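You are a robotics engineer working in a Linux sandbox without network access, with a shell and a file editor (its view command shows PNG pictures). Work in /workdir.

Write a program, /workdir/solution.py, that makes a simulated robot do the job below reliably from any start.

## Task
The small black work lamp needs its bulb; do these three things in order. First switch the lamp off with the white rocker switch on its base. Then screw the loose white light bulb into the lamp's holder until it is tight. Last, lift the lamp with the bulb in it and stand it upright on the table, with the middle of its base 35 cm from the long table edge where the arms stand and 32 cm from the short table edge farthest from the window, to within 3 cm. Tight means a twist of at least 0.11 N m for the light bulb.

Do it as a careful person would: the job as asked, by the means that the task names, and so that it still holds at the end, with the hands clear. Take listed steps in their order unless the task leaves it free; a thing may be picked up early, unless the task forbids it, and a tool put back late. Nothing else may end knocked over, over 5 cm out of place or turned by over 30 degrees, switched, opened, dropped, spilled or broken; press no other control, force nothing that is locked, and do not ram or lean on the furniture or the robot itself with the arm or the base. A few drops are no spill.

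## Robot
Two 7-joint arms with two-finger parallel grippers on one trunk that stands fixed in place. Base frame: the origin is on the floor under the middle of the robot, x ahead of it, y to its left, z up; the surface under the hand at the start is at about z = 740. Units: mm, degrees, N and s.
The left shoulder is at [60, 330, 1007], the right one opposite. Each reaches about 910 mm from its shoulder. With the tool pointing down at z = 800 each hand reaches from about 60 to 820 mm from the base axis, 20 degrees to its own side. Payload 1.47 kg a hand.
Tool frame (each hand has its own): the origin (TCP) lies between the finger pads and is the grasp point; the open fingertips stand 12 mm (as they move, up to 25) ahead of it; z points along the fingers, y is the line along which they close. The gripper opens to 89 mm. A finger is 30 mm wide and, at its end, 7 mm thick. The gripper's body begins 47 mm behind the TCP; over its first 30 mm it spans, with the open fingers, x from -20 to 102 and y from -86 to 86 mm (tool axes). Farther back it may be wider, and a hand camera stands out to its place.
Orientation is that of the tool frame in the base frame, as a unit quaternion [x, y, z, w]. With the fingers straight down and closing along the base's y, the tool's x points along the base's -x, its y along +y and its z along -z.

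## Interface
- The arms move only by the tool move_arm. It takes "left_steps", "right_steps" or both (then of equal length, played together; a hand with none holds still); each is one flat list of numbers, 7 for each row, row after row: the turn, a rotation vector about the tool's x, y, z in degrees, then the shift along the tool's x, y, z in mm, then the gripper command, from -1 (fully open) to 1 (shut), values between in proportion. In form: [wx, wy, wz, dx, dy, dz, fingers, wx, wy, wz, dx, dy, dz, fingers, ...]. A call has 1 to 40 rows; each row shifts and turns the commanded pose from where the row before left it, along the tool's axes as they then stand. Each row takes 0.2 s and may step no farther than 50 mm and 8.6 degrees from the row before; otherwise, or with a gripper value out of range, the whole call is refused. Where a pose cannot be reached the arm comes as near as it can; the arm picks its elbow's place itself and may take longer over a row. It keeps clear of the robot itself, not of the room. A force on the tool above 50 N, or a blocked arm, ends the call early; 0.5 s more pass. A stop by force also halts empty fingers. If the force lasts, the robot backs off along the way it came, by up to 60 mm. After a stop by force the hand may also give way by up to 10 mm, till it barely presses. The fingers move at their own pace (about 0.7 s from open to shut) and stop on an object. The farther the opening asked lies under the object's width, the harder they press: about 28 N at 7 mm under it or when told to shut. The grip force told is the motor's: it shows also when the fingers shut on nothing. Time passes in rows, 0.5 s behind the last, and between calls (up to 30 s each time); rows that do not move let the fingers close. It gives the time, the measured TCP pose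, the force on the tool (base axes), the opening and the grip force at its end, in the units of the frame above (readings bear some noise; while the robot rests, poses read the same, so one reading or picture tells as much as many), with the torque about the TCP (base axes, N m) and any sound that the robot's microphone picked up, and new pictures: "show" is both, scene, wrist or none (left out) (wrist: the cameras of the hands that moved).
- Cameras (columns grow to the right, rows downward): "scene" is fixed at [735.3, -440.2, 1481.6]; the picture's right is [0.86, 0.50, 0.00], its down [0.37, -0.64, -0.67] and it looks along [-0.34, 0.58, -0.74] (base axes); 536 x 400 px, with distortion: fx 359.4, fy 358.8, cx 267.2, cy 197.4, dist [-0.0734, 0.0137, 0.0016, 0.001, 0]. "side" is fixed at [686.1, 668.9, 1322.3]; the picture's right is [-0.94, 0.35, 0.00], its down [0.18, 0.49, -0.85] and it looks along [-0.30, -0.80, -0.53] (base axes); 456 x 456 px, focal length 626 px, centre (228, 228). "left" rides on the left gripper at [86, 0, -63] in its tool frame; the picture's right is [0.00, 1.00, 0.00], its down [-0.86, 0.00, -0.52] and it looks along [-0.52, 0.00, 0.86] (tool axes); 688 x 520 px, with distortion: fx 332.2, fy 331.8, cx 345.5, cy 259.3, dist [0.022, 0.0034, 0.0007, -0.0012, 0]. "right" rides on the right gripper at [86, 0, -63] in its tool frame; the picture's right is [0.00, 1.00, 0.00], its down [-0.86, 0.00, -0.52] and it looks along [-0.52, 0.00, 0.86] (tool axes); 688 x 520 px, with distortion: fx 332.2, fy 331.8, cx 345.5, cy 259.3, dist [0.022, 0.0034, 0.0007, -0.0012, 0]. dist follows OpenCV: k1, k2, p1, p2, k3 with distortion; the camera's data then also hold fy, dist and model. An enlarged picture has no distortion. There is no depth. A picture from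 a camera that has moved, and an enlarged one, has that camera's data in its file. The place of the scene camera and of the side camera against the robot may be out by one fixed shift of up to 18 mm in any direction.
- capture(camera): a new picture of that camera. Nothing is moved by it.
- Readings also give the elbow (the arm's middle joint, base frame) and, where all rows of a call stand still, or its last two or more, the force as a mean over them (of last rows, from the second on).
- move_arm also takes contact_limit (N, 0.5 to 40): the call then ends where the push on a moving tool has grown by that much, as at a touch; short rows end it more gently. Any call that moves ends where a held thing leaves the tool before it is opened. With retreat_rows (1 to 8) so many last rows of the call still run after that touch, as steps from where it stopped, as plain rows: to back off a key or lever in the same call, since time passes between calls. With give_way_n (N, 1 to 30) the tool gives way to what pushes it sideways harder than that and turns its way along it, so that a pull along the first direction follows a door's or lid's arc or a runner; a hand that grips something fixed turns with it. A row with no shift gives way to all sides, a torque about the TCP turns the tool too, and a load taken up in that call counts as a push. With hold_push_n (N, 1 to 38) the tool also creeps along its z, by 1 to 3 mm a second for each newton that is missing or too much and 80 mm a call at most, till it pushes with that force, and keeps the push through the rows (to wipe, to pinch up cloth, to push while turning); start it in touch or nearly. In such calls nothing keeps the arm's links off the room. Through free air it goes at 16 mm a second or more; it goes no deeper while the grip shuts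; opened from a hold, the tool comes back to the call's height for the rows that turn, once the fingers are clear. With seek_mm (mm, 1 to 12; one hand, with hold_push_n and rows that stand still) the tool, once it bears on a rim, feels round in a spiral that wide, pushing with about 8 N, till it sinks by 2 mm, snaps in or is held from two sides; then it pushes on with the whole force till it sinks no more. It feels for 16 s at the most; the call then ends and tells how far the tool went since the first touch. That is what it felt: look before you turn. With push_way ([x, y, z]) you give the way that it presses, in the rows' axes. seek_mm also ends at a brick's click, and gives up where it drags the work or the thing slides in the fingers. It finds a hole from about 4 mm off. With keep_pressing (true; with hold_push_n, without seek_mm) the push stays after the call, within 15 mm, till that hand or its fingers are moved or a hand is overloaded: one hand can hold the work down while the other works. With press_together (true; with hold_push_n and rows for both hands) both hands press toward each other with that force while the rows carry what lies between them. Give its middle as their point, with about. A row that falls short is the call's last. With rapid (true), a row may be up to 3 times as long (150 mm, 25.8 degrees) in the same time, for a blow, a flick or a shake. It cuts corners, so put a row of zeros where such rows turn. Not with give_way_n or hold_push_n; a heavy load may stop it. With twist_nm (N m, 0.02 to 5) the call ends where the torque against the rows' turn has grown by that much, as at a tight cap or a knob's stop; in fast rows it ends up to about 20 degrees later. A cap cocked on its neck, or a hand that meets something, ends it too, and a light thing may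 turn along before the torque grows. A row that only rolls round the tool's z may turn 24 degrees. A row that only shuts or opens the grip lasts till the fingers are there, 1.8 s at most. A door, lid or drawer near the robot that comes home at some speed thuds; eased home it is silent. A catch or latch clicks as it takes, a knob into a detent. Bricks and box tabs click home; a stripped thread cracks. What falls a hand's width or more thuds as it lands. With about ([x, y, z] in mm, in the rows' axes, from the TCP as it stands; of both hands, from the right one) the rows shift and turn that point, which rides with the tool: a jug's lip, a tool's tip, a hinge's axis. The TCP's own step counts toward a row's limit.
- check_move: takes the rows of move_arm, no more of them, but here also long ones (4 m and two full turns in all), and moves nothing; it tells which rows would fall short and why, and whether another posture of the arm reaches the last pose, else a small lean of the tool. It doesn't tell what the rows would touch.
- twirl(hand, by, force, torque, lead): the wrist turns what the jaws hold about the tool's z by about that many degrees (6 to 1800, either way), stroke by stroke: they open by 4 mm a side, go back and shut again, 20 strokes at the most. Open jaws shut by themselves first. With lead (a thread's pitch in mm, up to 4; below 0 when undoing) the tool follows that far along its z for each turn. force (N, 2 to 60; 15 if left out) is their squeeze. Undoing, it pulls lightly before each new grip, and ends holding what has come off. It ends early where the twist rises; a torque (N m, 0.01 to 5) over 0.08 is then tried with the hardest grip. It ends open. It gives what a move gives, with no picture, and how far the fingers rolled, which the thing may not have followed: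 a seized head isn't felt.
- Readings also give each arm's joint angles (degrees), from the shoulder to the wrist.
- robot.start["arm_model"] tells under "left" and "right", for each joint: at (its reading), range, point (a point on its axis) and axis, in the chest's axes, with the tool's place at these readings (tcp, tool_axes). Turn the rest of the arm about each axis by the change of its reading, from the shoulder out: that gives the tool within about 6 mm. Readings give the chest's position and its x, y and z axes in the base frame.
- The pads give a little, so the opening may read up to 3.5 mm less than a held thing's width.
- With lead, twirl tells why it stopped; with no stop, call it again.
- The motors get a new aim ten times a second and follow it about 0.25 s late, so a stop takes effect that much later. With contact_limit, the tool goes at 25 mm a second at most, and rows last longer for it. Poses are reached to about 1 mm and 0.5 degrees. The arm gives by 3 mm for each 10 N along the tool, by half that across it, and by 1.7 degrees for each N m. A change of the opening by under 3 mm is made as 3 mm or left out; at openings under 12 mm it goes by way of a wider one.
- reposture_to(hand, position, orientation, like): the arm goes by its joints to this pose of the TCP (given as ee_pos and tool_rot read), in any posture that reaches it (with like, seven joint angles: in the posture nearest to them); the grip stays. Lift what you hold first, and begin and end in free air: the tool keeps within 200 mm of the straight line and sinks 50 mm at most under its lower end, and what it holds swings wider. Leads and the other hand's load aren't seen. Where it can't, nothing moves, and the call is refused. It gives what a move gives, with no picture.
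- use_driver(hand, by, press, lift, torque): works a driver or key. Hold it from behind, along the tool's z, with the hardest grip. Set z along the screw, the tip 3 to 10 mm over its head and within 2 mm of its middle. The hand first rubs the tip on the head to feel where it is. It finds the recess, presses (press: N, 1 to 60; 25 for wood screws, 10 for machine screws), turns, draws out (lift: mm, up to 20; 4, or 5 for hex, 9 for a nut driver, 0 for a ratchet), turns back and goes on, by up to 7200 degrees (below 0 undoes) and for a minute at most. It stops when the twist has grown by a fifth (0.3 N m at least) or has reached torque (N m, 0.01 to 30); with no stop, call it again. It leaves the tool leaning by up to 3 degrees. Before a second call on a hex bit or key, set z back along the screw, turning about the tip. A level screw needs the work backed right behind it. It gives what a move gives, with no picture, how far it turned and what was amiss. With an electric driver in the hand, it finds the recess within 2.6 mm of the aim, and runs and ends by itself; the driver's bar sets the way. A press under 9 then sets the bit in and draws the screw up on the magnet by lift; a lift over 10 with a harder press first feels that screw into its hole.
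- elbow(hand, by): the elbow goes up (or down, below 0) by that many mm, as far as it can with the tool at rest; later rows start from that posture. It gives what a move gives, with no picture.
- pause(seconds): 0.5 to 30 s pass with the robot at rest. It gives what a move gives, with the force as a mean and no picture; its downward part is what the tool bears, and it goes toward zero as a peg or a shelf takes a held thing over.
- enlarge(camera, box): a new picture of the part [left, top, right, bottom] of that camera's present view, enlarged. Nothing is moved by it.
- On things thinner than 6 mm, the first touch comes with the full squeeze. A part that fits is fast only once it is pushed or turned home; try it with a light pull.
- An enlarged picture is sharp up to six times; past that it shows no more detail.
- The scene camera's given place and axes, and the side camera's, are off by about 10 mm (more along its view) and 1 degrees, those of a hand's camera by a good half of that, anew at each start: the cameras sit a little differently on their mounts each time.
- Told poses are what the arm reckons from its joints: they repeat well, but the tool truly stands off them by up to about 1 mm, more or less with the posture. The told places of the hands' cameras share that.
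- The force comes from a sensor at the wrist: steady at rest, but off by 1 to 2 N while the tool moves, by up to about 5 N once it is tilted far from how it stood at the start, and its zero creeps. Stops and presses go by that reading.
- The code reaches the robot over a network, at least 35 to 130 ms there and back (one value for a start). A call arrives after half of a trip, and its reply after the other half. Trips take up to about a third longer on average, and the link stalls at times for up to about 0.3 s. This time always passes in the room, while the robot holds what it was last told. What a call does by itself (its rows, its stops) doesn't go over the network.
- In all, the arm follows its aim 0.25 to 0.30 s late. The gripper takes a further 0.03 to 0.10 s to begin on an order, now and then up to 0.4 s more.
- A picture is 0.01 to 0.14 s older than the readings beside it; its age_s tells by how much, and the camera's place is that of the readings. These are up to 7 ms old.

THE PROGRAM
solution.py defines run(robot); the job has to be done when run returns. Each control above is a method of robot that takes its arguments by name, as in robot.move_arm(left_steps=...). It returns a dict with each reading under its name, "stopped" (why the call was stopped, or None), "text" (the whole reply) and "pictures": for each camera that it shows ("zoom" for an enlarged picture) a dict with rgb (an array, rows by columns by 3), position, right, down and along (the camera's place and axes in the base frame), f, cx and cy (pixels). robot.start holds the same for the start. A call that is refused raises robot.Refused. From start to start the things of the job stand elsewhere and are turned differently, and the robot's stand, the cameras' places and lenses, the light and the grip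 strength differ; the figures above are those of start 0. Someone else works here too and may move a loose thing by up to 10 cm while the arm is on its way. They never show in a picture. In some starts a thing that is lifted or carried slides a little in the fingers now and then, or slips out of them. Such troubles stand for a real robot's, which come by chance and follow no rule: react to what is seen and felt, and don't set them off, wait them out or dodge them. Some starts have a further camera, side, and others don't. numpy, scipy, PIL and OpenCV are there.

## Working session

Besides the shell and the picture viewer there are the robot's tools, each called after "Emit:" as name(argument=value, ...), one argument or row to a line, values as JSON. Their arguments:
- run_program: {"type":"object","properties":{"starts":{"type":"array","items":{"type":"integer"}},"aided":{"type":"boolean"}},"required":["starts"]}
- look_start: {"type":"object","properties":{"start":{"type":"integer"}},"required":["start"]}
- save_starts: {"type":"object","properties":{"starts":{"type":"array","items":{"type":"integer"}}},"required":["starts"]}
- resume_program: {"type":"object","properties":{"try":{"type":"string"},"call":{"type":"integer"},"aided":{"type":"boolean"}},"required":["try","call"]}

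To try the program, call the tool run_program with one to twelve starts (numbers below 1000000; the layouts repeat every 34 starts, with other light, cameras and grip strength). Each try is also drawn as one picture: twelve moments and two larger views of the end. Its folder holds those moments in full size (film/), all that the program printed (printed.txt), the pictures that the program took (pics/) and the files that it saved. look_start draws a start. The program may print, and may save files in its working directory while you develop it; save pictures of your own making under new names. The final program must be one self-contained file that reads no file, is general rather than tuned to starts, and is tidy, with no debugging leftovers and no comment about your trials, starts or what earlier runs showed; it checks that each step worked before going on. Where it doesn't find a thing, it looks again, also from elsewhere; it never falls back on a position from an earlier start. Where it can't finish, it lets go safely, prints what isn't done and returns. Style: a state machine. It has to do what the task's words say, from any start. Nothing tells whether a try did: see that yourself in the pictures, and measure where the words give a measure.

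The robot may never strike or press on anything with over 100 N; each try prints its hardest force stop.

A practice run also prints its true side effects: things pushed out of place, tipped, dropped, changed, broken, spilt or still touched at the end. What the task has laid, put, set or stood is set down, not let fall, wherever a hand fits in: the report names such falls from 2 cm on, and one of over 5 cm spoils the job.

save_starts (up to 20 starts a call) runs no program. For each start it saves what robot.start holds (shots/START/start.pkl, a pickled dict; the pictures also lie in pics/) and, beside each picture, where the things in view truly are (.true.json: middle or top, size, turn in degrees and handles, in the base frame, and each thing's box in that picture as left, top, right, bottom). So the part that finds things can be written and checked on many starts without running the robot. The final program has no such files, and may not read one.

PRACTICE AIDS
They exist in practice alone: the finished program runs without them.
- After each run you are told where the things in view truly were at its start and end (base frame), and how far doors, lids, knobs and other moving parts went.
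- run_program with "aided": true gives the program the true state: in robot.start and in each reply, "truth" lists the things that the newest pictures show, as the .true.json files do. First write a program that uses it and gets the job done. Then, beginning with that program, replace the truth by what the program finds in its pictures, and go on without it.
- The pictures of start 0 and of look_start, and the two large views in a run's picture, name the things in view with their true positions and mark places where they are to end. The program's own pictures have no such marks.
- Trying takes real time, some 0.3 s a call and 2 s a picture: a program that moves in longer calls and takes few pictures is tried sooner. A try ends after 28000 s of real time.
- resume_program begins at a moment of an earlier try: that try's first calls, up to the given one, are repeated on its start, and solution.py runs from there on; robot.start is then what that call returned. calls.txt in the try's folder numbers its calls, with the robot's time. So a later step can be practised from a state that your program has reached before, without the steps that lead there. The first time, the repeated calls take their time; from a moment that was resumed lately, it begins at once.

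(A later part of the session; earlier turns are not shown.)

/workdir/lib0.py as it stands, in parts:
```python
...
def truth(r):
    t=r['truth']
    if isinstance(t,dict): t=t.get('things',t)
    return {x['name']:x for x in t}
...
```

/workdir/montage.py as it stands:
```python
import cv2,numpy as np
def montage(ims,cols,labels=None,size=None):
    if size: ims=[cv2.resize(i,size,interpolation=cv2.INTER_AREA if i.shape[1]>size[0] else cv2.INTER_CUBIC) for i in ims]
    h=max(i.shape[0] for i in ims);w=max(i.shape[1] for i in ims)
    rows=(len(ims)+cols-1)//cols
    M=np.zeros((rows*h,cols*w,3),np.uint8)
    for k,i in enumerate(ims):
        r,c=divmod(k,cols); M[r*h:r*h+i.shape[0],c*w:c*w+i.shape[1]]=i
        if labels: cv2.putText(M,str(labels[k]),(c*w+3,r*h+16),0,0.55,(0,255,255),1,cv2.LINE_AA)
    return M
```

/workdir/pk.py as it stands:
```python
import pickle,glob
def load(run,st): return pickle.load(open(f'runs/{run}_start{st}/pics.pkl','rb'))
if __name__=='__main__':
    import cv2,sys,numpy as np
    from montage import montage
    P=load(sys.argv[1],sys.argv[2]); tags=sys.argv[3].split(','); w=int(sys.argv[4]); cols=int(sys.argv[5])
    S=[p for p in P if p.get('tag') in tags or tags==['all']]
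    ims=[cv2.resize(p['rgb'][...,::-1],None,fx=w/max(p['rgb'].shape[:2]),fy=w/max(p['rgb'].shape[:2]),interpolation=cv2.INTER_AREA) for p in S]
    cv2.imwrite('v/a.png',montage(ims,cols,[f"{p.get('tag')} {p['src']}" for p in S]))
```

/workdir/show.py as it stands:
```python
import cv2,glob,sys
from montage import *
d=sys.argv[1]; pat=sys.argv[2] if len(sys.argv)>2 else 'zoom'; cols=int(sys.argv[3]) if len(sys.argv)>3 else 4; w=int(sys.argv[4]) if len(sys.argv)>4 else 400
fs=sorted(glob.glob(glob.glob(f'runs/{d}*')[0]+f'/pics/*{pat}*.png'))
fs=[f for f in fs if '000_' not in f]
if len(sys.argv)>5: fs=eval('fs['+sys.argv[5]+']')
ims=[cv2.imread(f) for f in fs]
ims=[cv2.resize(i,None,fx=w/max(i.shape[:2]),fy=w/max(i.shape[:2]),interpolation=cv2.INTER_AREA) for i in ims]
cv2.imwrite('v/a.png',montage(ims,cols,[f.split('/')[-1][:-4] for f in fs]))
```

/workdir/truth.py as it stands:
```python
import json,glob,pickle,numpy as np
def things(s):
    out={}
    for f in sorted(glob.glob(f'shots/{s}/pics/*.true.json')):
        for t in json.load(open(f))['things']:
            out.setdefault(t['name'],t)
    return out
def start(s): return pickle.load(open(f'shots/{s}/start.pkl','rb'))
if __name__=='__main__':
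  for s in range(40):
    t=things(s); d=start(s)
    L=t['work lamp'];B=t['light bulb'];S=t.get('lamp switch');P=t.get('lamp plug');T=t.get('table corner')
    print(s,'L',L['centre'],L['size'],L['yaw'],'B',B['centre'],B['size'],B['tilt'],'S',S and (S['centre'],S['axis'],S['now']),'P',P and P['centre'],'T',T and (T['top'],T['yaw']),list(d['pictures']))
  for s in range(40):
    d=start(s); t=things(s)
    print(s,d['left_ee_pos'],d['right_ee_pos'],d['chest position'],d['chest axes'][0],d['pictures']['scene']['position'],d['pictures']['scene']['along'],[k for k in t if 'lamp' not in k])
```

View /workdir/v/a.png

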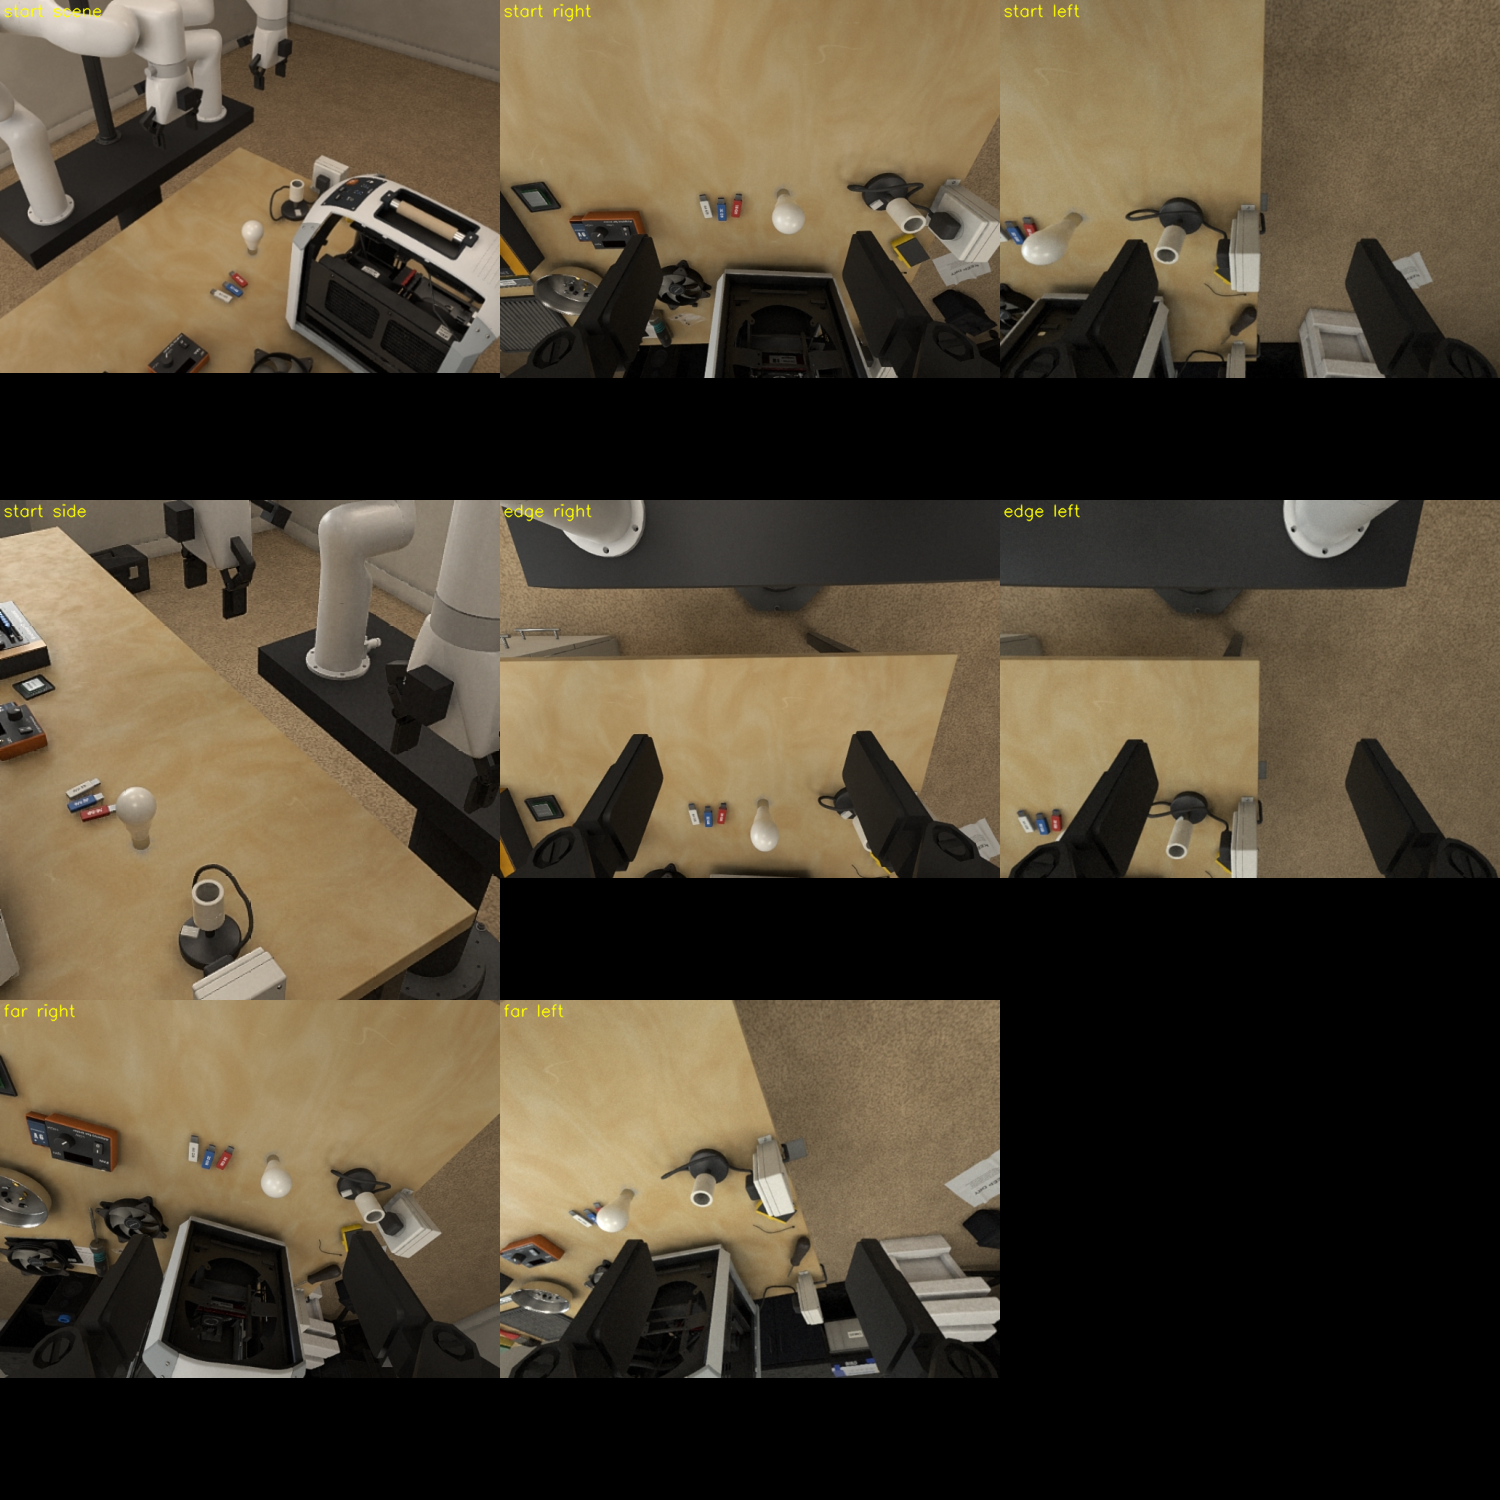

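```bash
cd /workdir && cat > t1.py <<'E'
import pk,cv2
from montage import montage
ims=[];lab=[]
for st in (2,5,8,13,23,27):
    for p in pk.load('012',st):
        if p['tag'] in('lamp','bulb'):
            ims.append(cv2.resize(p['rgb'][...,::-1],(344,258),interpolation=cv2.INTER_AREA));lab.append(f"{st} {p['src']}")
cv2.imwrite('v/a.png',montage(ims,5,lab))
E
python t1.py; python truth.py | head -40 | cut -c1-210
```

```text
0 L [564.0, 130.0, 790.0] [78.0, 78.0, 101.0] 112.0 B [550.0, -50.0, 792.0] [54.0, 54.0, 104.0] 0 S ([586.0, 141.0, 758.0], [0.37, -0.93, 0.0], 10.0) P [580.0, 234.0, 806.0] T ([580.0, -70.0, 740.0], -90.0) ['s
1 L [538.0, 65.0, 790.0] [78.0, 78.0, 101.0] -113.0 B [500.0, -50.0, 792.0] [54.0, 54.0, 104.0] 0 S ([515.0, 73.0, 758.0], [0.39, 0.92, 0.0], 10.0) P [530.0, 234.0, 806.0] T ([530.0, -70.0, 740.0], -90.0) ['sce
2 L [671.0, 96.0, 790.0] [78.0, 78.0, 101.0] 111.0 B [600.0, -50.0, 792.0] [54.0, 54.0, 104.0] 0 S ([693.0, 106.0, 758.0], [0.36, -0.93, 0.0], 10.0) P [630.0, 234.0, 806.0] T ([630.0, -70.0, 740.0], -90.0) ['sc
3 L [599.0, 89.0, 790.0] [78.0, 78.0, 101.0] -70.0 B [600.0, -50.0, 792.0] [54.0, 54.0, 104.0] 0 S ([577.0, 79.0, 758.0], [-0.34, 0.94, 0.0], 10.0) P [630.0, 234.0, 806.0] T ([630.0, -70.0, 740.0], -90.0) ['sce
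4 L [535.0, 131.0, 790.0] [78.0, 78.0, 101.0] -75.0 B [500.0, 0.0, 792.0] [54.0, 54.0, 104.0] 0 S ([512.0, 123.0, 758.0], [-0.26, 0.96, 0.0], 10.0) P [530.0, 284.0, 806.0] T ([530.0, -20.0, 740.0], -90.0) ['sce
5 L [462.0, 135.0, 790.0] [78.0, 78.0, 101.0] -141.0 B [500.0, 0.0, 792.0] [54.0, 54.0, 104.0] 0 S ([445.0, 153.0, 758.0], [0.77, 0.63, 0.0], 10.0) P [530.0, 284.0, 806.0] T ([530.0, -20.0, 740.0], -90.0) ['sce
6 L [549.0, 81.0, 790.0] [78.0, 78.0, 101.0] -46.0 B [550.0, -50.0, 792.0] [54.0, 54.0, 104.0] 0 S ([533.0, 62.0, 758.0], [-0.7, 0.71, 0.0], 10.0) P [580.0, 234.0, 806.0] T ([580.0, -70.0, 740.0], -90.0) ['scen
7 L [599.0, 91.0, 790.0] [78.0, 78.0, 101.0] -83.0 B [500.0, -50.0, 792.0] [54.0, 54.0, 104.0] 0 S ([575.0, 86.0, 758.0], [-0.12, 0.99, 0.0], 10.0) P [530.0, 234.0, 806.0] T ([530.0, -70.0, 740.0], -90.0) ['sce
8 L [598.0, 92.0, 790.0] [78.0, 78.0, 101.0] 47.0 B [600.0, -100.0, 792.0] [54.0, 54.0, 104.0] 0 S ([617.0, 77.0, 758.0], [-0.68, -0.73, 0.0], 10.0) P [630.0, 184.0, 806.0] T ([630.0, -120.0, 740.0], -90.0) ['s
9 L [643.0, 26.0, 790.0] [78.0, 78.0, 101.0] 0.0 B [550.0, -50.0, 792.0] [54.0, 54.0, 104.0] 0 S ([645.0, 1.0, 758.0], [-1.0, 0.0, 0.0], 10.0) P [580.0, 234.0, 806.0] T ([580.0, -70.0, 740.0], -90.0) ['scene', 
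10 L [663.0, 7.0, 790.0] [78.0, 78.0, 101.0] -77.0 B [600.0, -100.0, 792.0] [54.0, 54.0, 104.0] 0 S ([640.0, 0.0, 758.0], [-0.22, 0.97, 0.0], 10.0) P [630.0, 184.0, 806.0] T ([630.0, -120.0, 740.0], -90.0) ['sc
11 L [598.0, 104.0, 790.0] [78.0, 78.0, 101.0] 54.0 B [550.0, 0.0, 792.0] [54.0, 54.0, 104.0] 0 S ([619.0, 91.0, 758.0], [-0.59, -0.81, 0.0], 10.0) P [580.0, 284.0, 806.0] T ([580.0, -20.0, 740.0], -90.0) ['sce
12 L [628.0, 30.0, 790.0] [78.0, 78.0, 101.0] -89.0 B [550.0, -50.0, 792.0] [54.0, 54.0, 104.0] 0 S ([604.0, 27.0, 758.0], [-0.02, 1.0, 0.0], 10.0) P [580.0, 234.0, 806.0] T ([580.0, -70.0, 740.0], -90.0) ['sce
13 L [702.0, -24.0, 790.0] [78.0, 78.0, 101.0] 71.0 B [600.0, -100.0, 792.0] [54.0, 54.0, 104.0] 0 S ([726.0, -30.0, 758.0], [-0.32, -0.95, 0.0], 10.0) P [630.0, 184.0, 806.0] T ([630.0, -120.0, 740.0], -90.0) 
14 L [571.0, 107.0, 790.0] [78.0, 78.0, 101.0] -168.0 B [500.0, 0.0, 792.0] [54.0, 54.0, 104.0] 0 S ([564.0, 130.0, 758.0], [0.98, 0.21, 0.0], 10.0) P [530.0, 284.0, 806.0] T ([530.0, -20.0, 740.0], -90.0) ['sc
15 L [595.0, -15.0, 790.0] [78.0, 78.0, 101.0] -11.0 B [600.0, -100.0, 792.0] [54.0, 54.0, 104.0] 0 S ([592.0, -39.0, 758.0], [-0.98, 0.19, 0.0], 10.0) P [630.0, 184.0, 806.0] T ([630.0, -120.0, 740.0], -90.0) 
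16 L [597.0, 16.0, 790.0] [78.0, 78.0, 101.0] 57.0 B [550.0, -100.0, 792.0] [54.0, 54.0, 104.0] 0 S ([619.0, 4.0, 758.0], [-0.55, -0.84, 0.0], 10.0) P [580.0, 184.0, 806.0] T ([580.0, -120.0, 740.0], -90.0) ['s
17 L [523.0, 89.0, 790.0] [78.0, 78.0, 101.0] -166.0 B [550.0, -50.0, 792.0] [54.0, 54.0, 104.0] 0 S ([515.0, 112.0, 758.0], [0.97, 0.25, 0.0], 10.0) P [580.0, 234.0, 806.0] T ([580.0, -70.0, 740.0], -90.0) ['s
18 L [567.0, 164.0, 790.0] [78.0, 78.0, 101.0] 102.0 B [500.0, 0.0, 792.0] [54.0, 54.0, 104.0] 0 S ([591.0, 171.0, 758.0], [0.2, -0.98, 0.0], 10.0) P [530.0, 284.0, 806.0] T ([530.0, -20.0, 740.0], -90.0) ['sce
19 L [558.0, 25.0, 790.0] [78.0, 78.0, 101.0] 63.0 B [500.0, -100.0, 792.0] [54.0, 54.0, 104.0] 0 S ([581.0, 15.0, 758.0], [-0.46, -0.89, 0.0], 10.0) P [530.0, 184.0, 806.0] T ([530.0, -120.0, 740.0], -90.0) ['
20 L [515.0, 99.0, 790.0] [78.0, 78.0, 101.0] -149.0 B [500.0, 0.0, 792.0] [54.0, 54.0, 104.0] 0 S ([501.0, 119.0, 758.0], [0.86, 0.51, 0.0], 10.0) P [530.0, 284.0, 806.0] T ([530.0, -20.0, 740.0], -90.0) ['sce
21 L [630.0, 32.0, 790.0] [78.0, 78.0, 101.0] 75.0 B [600.0, -100.0, 792.0] [54.0, 54.0, 104.0] 0 S ([654.0, 27.0, 758.0], [-0.27, -0.96, 0.0], 10.0) P [630.0, 184.0, 806.0] T ([630.0, -120.0, 740.0], -90.0) ['
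22 L [638.0, 2.0, 790.0] [78.0, 78.0, 101.0] -159.0 B [550.0, -100.0, 792.0] [54.0, 54.0, 104.0] 0 S ([627.0, 24.0, 758.0], [0.93, 0.36, 0.0], 10.0) P [580.0, 184.0, 806.0] T ([580.0, -120.0, 740.0], -90.0) ['s
23 L [648.0, -7.0, 790.0] [78.0, 78.0, 101.0] 59.0 B [550.0, -100.0, 792.0] [54.0, 54.0, 104.0] 0 S ([670.0, -18.0, 758.0], [-0.52, -0.86, 0.0], 10.0) P [580.0, 184.0, 806.0] T ([580.0, -120.0, 740.0], -90.0) [
24 L [574.0, 97.0, 790.0] [78.0, 78.0, 101.0] -111.0 B [600.0, -50.0, 792.0] [54.0, 54.0, 104.0] 0 S ([550.0, 104.0, 758.0], [0.35, 0.94, 0.0], 10.0) P [630.0, 234.0, 806.0] T ([630.0, -70.0, 740.0], -90.0) ['s
25 L [612.0, 48.0, 790.0] [78.0, 78.0, 101.0] -155.0 B [550.0, -50.0, 792.0] [54.0, 54.0, 104.0] 0 S ([600.0, 69.0, 758.0], [0.91, 0.42, 0.0], 10.0) P [580.0, 234.0, 806.0] T ([580.0, -70.0, 740.0], -90.0) ['sc
26 L [706.0, -44.0, 790.0] [78.0, 78.0, 101.0] 12.0 B [600.0, -100.0, 792.0] [54.0, 54.0, 104.0] 0 S ([713.0, -68.0, 758.0], [-0.98, -0.21, 0.0], 10.0) P [630.0, 184.0, 806.0] T ([630.0, -120.0, 740.0], -90.0) 
27 L [544.0, 131.0, 790.0] [78.0, 78.0, 101.0] -173.0 B [500.0, -50.0, 792.0] [54.0, 54.0, 104.0] 0 S ([539.0, 155.0, 758.0], [0.99, 0.13, 0.0], 10.0) P [530.0, 234.0, 806.0] T ([530.0, -70.0, 740.0], -90.0) ['
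28 L [698.0, -87.0, 790.0] [78.0, 78.0, 101.0] -71.0 B [600.0, -100.0, 792.0] [54.0, 54.0, 104.0] 0 S ([676.0, -97.0, 758.0], [-0.33, 0.94, 0.0], 10.0) P [630.0, 184.0, 806.0] T ([630.0, -120.0, 740.0], -90.0) 
29 L [688.0, -26.0, 790.0] [78.0, 78.0, 101.0] -81.0 B [600.0, 0.0, 792.0] [54.0, 54.0, 104.0] 0 S ([664.0, -32.0, 758.0], [-0.15, 0.99, 0.0], 10.0) P [630.0, 284.0, 806.0] T ([630.0, -20.0, 740.0], -90.0) ['sc
30 L [569.0, 136.0, 790.0] [78.0, 78.0, 101.0] -170.0 B [550.0, -50.0, 792.0] [54.0, 54.0, 104.0] 0 S ([563.0, 160.0, 758.0], [0.99, 0.17, 0.0], 10.0) P [580.0, 234.0, 806.0] T ([580.0, -70.0, 740.0], -90.0) ['
31 L [698.0, 108.0, 790.0] [78.0, 78.0, 101.0] 99.0 B [600.0, -50.0, 792.0] [54.0, 54.0, 104.0] 0 S ([722.0, 113.0, 758.0], [0.15, -0.99, 0.0], 10.0) P [630.0, 234.0, 806.0] T ([630.0, -70.0, 740.0], -90.0) ['s
32 L [646.0, -27.0, 790.0] [78.0, 78.0, 101.0] -137.0 B [550.0, -50.0, 792.0] [54.0, 54.0, 104.0] 0 S ([628.0, -10.0, 758.0], [0.74, 0.68, 0.0], 10.0) P [580.0, 234.0, 806.0] T ([580.0, -70.0, 740.0], -90.0) ['
33 L [588.0, 102.0, 790.0] [78.0, 78.0, 101.0] 44.0 B [600.0, -50.0, 792.0] [54.0, 54.0, 104.0] 0 S ([607.0, 86.0, 758.0], [-0.71, -0.7, 0.0], 10.0) P [630.0, 234.0, 806.0] T ([630.0, -70.0, 740.0], -90.0) ['sc
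34 L [564.0, 130.0, 790.0] [78.0, 78.0, 101.0] 112.0 B [550.0, -50.0, 792.0] [54.0, 54.0, 104.0] 0 S ([586.0, 141.0, 758.0], [0.37, -0.93, 0.0], 10.0) P [580.0, 234.0, 806.0] T ([580.0, -70.0, 740.0], -90.0) ['
35 L [538.0, 65.0, 790.0] [78.0, 78.0, 101.0] -113.0 B [500.0, -50.0, 792.0] [54.0, 54.0, 104.0] 0 S ([515.0, 73.0, 758.0], [0.39, 0.92, 0.0], 10.0) P [530.0, 234.0, 806.0] T ([530.0, -70.0, 740.0], -90.0) ['sc
36 L [671.0, 96.0, 790.0] [78.0, 78.0, 101.0] 111.0 B [600.0, -50.0, 792.0] [54.0, 54.0, 104.0] 0 S ([693.0, 106.0, 758.0], [0.36, -0.93, 0.0], 10.0) P [630.0, 234.0, 806.0] T ([630.0, -70.0, 740.0], -90.0) ['s
37 L [599.0, 89.0, 790.0] [78.0, 78.0, 101.0] -70.0 B [600.0, -50.0, 792.0] [54.0, 54.0, 104.0] 0 S ([577.0, 79.0, 758.0], [-0.34, 0.94, 0.0], 10.0) P [630.0, 234.0, 806.0] T ([630.0, -70.0, 740.0], -90.0) ['sc
38 L [535.0, 131.0, 790.0] [78.0, 78.0, 101.0] -75.0 B [500.0, 0.0, 792.0] [54.0, 54.0, 104.0] 0 S ([512.0, 123.0, 758.0], [-0.26, 0.96, 0.0], 10.0) P [530.0, 284.0, 806.0] T ([530.0, -20.0, 740.0], -90.0) ['sc
39 L [462.0, 135.0, 790.0] [78.0, 78.0, 101.0] -141.0 B [500.0, 0.0, 792.0] [54.0, 54.0, 104.0] 0 S ([445.0, 153.0, 758.0], [0.77, 0.63, 0.0], 10.0) P [530.0, 284.0, 806.0] T ([530.0, -20.0, 740.0], -90.0) ['scException ignored on flushing sys.stdout:
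BrokenPipeError: [Errno 32] Broken pipe
```

View /workdir/v/a.png

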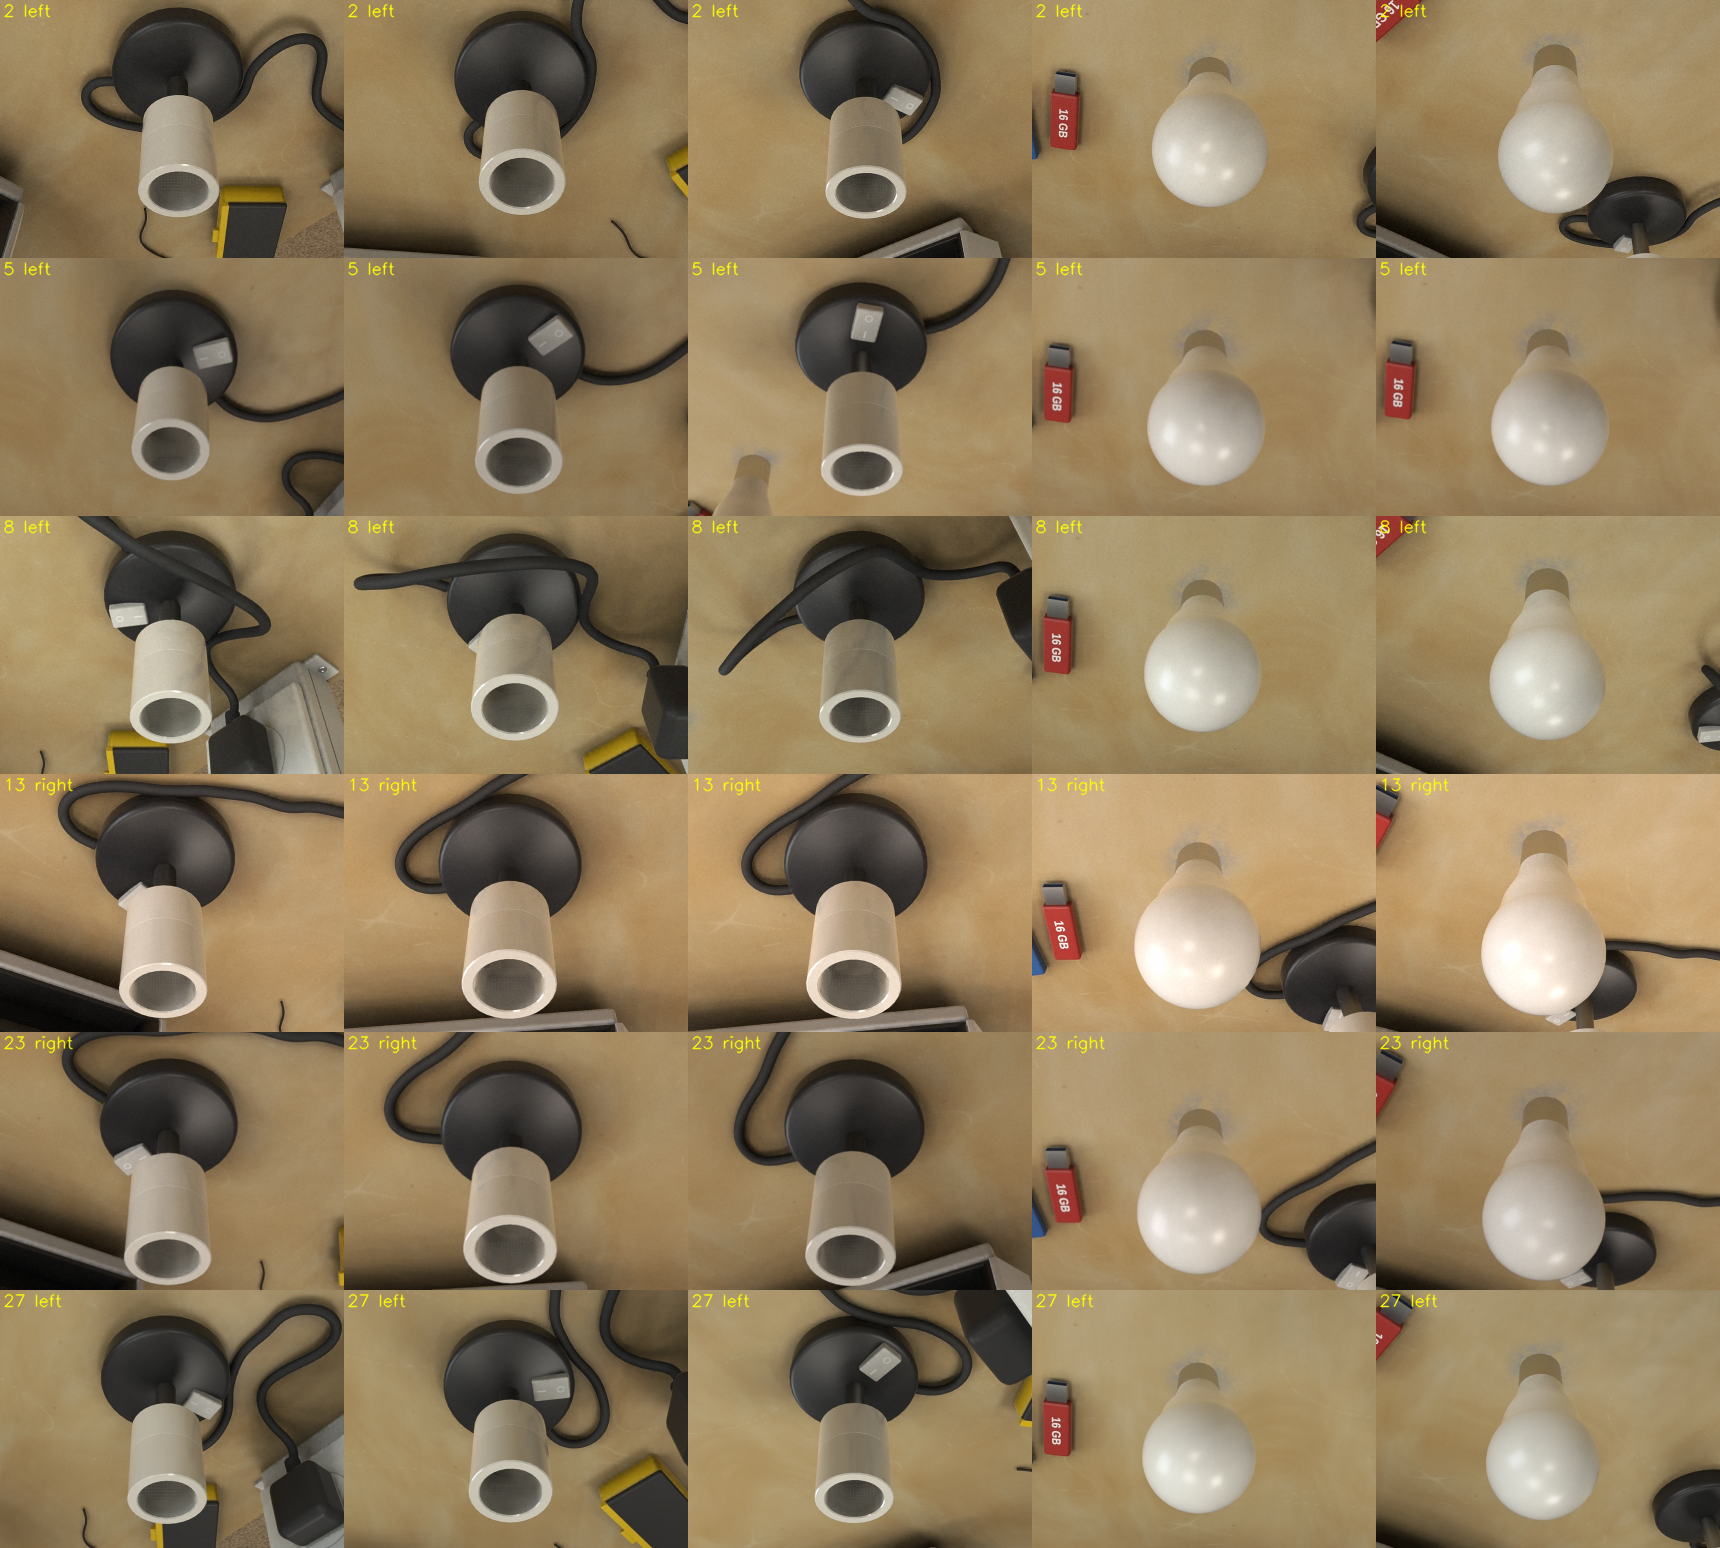

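```bash
cd /workdir && cat > t2.py <<'E'
import pk,cv2,numpy as np,truth
from montage import montage
def feats(rgb):
    im=cv2.GaussianBlur(rgb.astype(np.float32),(0,0),0.8)+6
    L=np.log(im); 
    blue=L[...,2]-L[...,0]; green=L[...,1]-(L[...,0]+L[...,2])/2; lum=L.mean(2)
    return blue,green,lum
ims=[]
for st in range(0,40):
  for c in('right','left'):
    p=truth.start(st)['pictures'][c]
    b,g,l=feats(p['rgb'])
    m=(b<-0.3)&(l>4.3)
    h,e=np.histogram(b[m],bins=60,range=(-1.2,-0.3))
    if c=='right' and st%3==0: print(st,c,np.round([e[h.argmax()],*np.percentile(b[m],[5,25,50,95]),np.median(g[m]),np.median(l[m]),np.median(b[(l>5.2)&(b>-0.3)]) ],2))
for st in (2,8,13):
  for p in pk.load('012',st):
    if p['tag'] in('far',) :
      b,g,l=feats(p['rgb']); m=(b<-0.3)&(l>4.3); b0=np.percentile(b[m],35)
      ims.append(cv2.applyColorMap(np.clip((b-b0+0.2)*300,0,255).astype(np.uint8),cv2.COLORMAP_JET))
cv2.imwrite('v/a.png',montage(ims,3,size=(550,416)))
d=truth.start(0)['arm_model']
for k in d: print(k,{a:np.round(b,2).tolist() for a,b in d[k].items()})
E
python t2.py
```

```text
0 right [-0.47 -0.56 -0.51 -0.48 -0.39  0.07  5.   -0.09]
3 right [-0.45 -0.56 -0.51 -0.47 -0.39  0.09  4.91 -0.09]
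6 right [-0.51 -0.58 -0.53 -0.49 -0.4   0.09  4.84 -0.08]
9 right [-0.51 -0.56 -0.52 -0.49 -0.4   0.08  4.98 -0.09]
12 right [-0.56 -0.63 -0.58 -0.54 -0.46  0.1   4.88 -0.15]
15 right [-0.41 -0.49 -0.43 -0.4  -0.32  0.1   4.89 -0.02]
18 right [-0.44 -0.5  -0.45 -0.42 -0.33  0.09  5.02 -0.04]
21 right [-0.48 -0.54 -0.49 -0.45 -0.36  0.09  4.99 -0.06]
24 right [-0.44 -0.54 -0.49 -0.45 -0.37  0.08  4.89 -0.07]
27 right [-0.44 -0.53 -0.48 -0.45 -0.37  0.08  4.89 -0.07]
30 right [-0.51 -0.6  -0.55 -0.51 -0.42  0.09  4.94 -0.13]
33 right [-0.42 -0.52 -0.46 -0.43 -0.34  0.1   4.97 -0.06]
36 right [-0.47 -0.58 -0.52 -0.48 -0.42  0.08  5.   -0.12]
39 right [-0.5  -0.56 -0.51 -0.48 -0.4   0.08  4.81 -0.07]Traceback (most recent call last):
  File "/workdir/t2.py", line 23, in <module>
    for k in d: print(k,{a:np.round(b,2).tolist() for a,b in d[k].items()})
                           ~~~~~~~~^^^^^
    return _wrapfunc(a, 'round', decimals=decimals, out=out)
    return _wrapit(obj, method, *args, **kwds)
    result = getattr(arr, method)(*args, **kwds)
numpy._core._exceptions._UFuncOutputCastingError: Cannot cast ufunc 'multiply' output from dtype('float64') to dtype('bool') with casting rule 'same_kind'
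```

View /workdir/v/a.png

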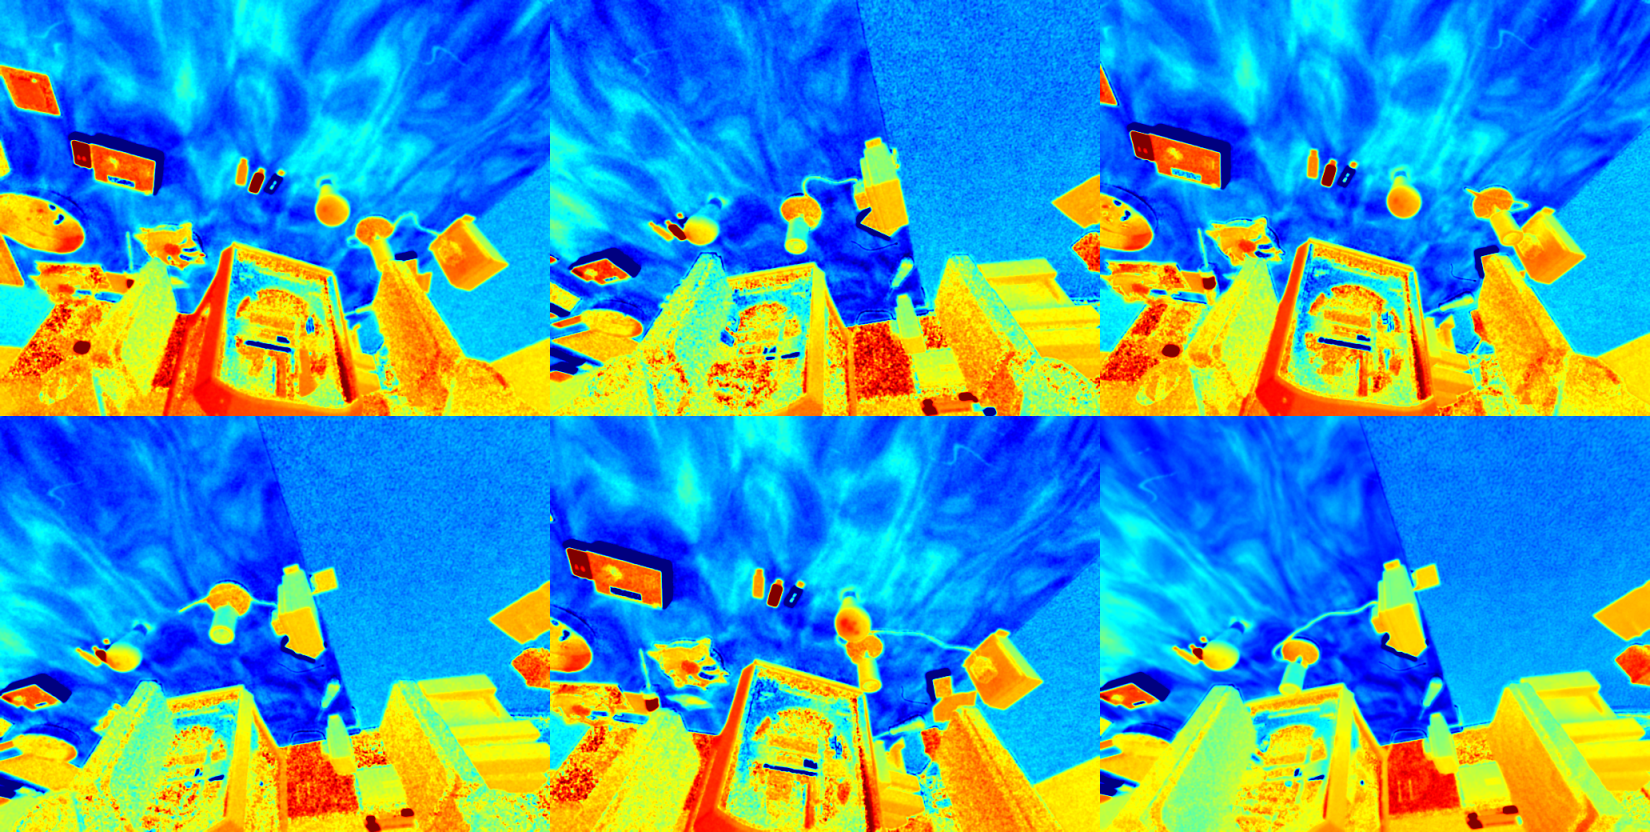

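```bash
cd /workdir && python -c "
import truth,numpy as np
d=truth.start(0)['arm_model']
for k in d: print(k,d[k])
print([k for k in truth.start(0)])
import pk
P=pk.load('004',3)
print([(i,p['cam'],p['rgb'].shape[:2]) for i,p in enumerate(P)])
"; python show.py 004 zoom 4 400
```

```text
left {'at': [46.03, -31.85, -23.65, 116.79, -12.29, 92.73, -154.97], 'range': [[-175.0, 175.0], [-116.0, 118.0], [-175.0, 175.0], [-3.0, 181.0], [-175.0, 175.0], [-95.0, 178.0], [-175.0, 175.0]], 'point': [[60.0, 330.0, 0.0], [60.0, 330.0, 0.0], [-47.4, 441.3, 248.9], [-3.8, 426.5, 274.3], [309.7, 298.3, 366.6], [309.7, 298.3, 366.6], [378.7, 266.1, 269.7]], 'axis': [[0.0, 0.0, -1.0], [0.7197, 0.6943, 0.0], [0.3664, -0.3798, -0.8494], [0.4227, 0.8812, -0.2117], [-0.9051, 0.4225, -0.0487], [0.4229, 0.9062, 0.0009], [-0.0013, -0.0004, 1.0]], 'slides': [False, False, False, False, False, False, False], 'tcp': [378.9, 266.2, 119.9], 'tool_axes': [[-1.0, -0.0003, -0.0013], [-0.0003, 1.0, 0.0004], [0.0013, 0.0004, -1.0]]}
right {'at': [55.04, -20.31, -17.32, 119.7, -6.06, 79.89, -140.15], 'range': [[-175.0, 175.0], [-116.0, 118.0], [-175.0, 175.0], [-3.0, 181.0], [-175.0, 175.0], [-95.0, 178.0], [-175.0, 175.0]], 'point': [[60.0, -330.0, 0.0], [60.0, -330.0, 0.0], [1.7, -413.3, 274.8], [41.5, -383.8, 292.2], [316.1, -165.5, 307.5], [316.1, -165.5, 307.5], [374.5, -117.0, 210.4]], 'axis': [[0.0, 0.0, 1.0], [-0.8195, 0.5731, 0.0], [-0.1989, -0.2845, 0.9378], [-0.6223, 0.7759, 0.1033], [0.7562, 0.6301, -0.1767], [-0.6402, 0.7682, -0.0006], [-0.0005, -0.0012, -1.0]], 'slides': [False, False, False, False, False, False, False], 'tcp': [374.4, -117.2, 60.6], 'tool_axes': [[-1.0, 0.0008, 0.0005], [0.0008, 1.0, -0.0012], [-0.0005, -0.0012, -1.0]]}
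['stopped', 'text', 'clock', 'left_ee_pos', 'left_tool_rot', 'left_force', 'left_ft_torque', 'left_width', 'left_gripper_force', 'left_joint angles', 'left_elbow', 'right_ee_pos', 'right_tool_rot', 'right_force', 'right_ft_torque', 'right_width', 'right_gripper_force', 'right_joint angles', 'right_elbow', 'chest position', 'chest axes', 'pictures', 'arm_model']
[(0, 'right', (520, 688)), (1, 'zoom', (516, 688)), (2, 'right', (520, 688)), (3, 'zoom', (516, 688)), (4, 'side', (456, 456)), (5, 'zoom', (456, 456)), (6, 'right', (520, 688)), (7, 'zoom', (516, 688)), (8, 'side', (456, 456)), (9, 'zoom', (456, 456)), (10, 'right', (520, 688)), (11, 'zoom', (516, 688)), (12, 'right', (520, 688)), (13, 'zoom', (516, 688)), (14, 'right', (520, 688)), (15, 'zoom', (516, 688)), (16, 'right', (520, 688)), (17, 'zoom', (516, 688)), (18, 'side', (456, 456)), (19, 'zoom', (456, 456)), (20, 'right', (520, 688)), (21, 'zoom', (516, 688)), (22, 'side', (456, 456)), (23, 'zoom', (456, 456))]
```

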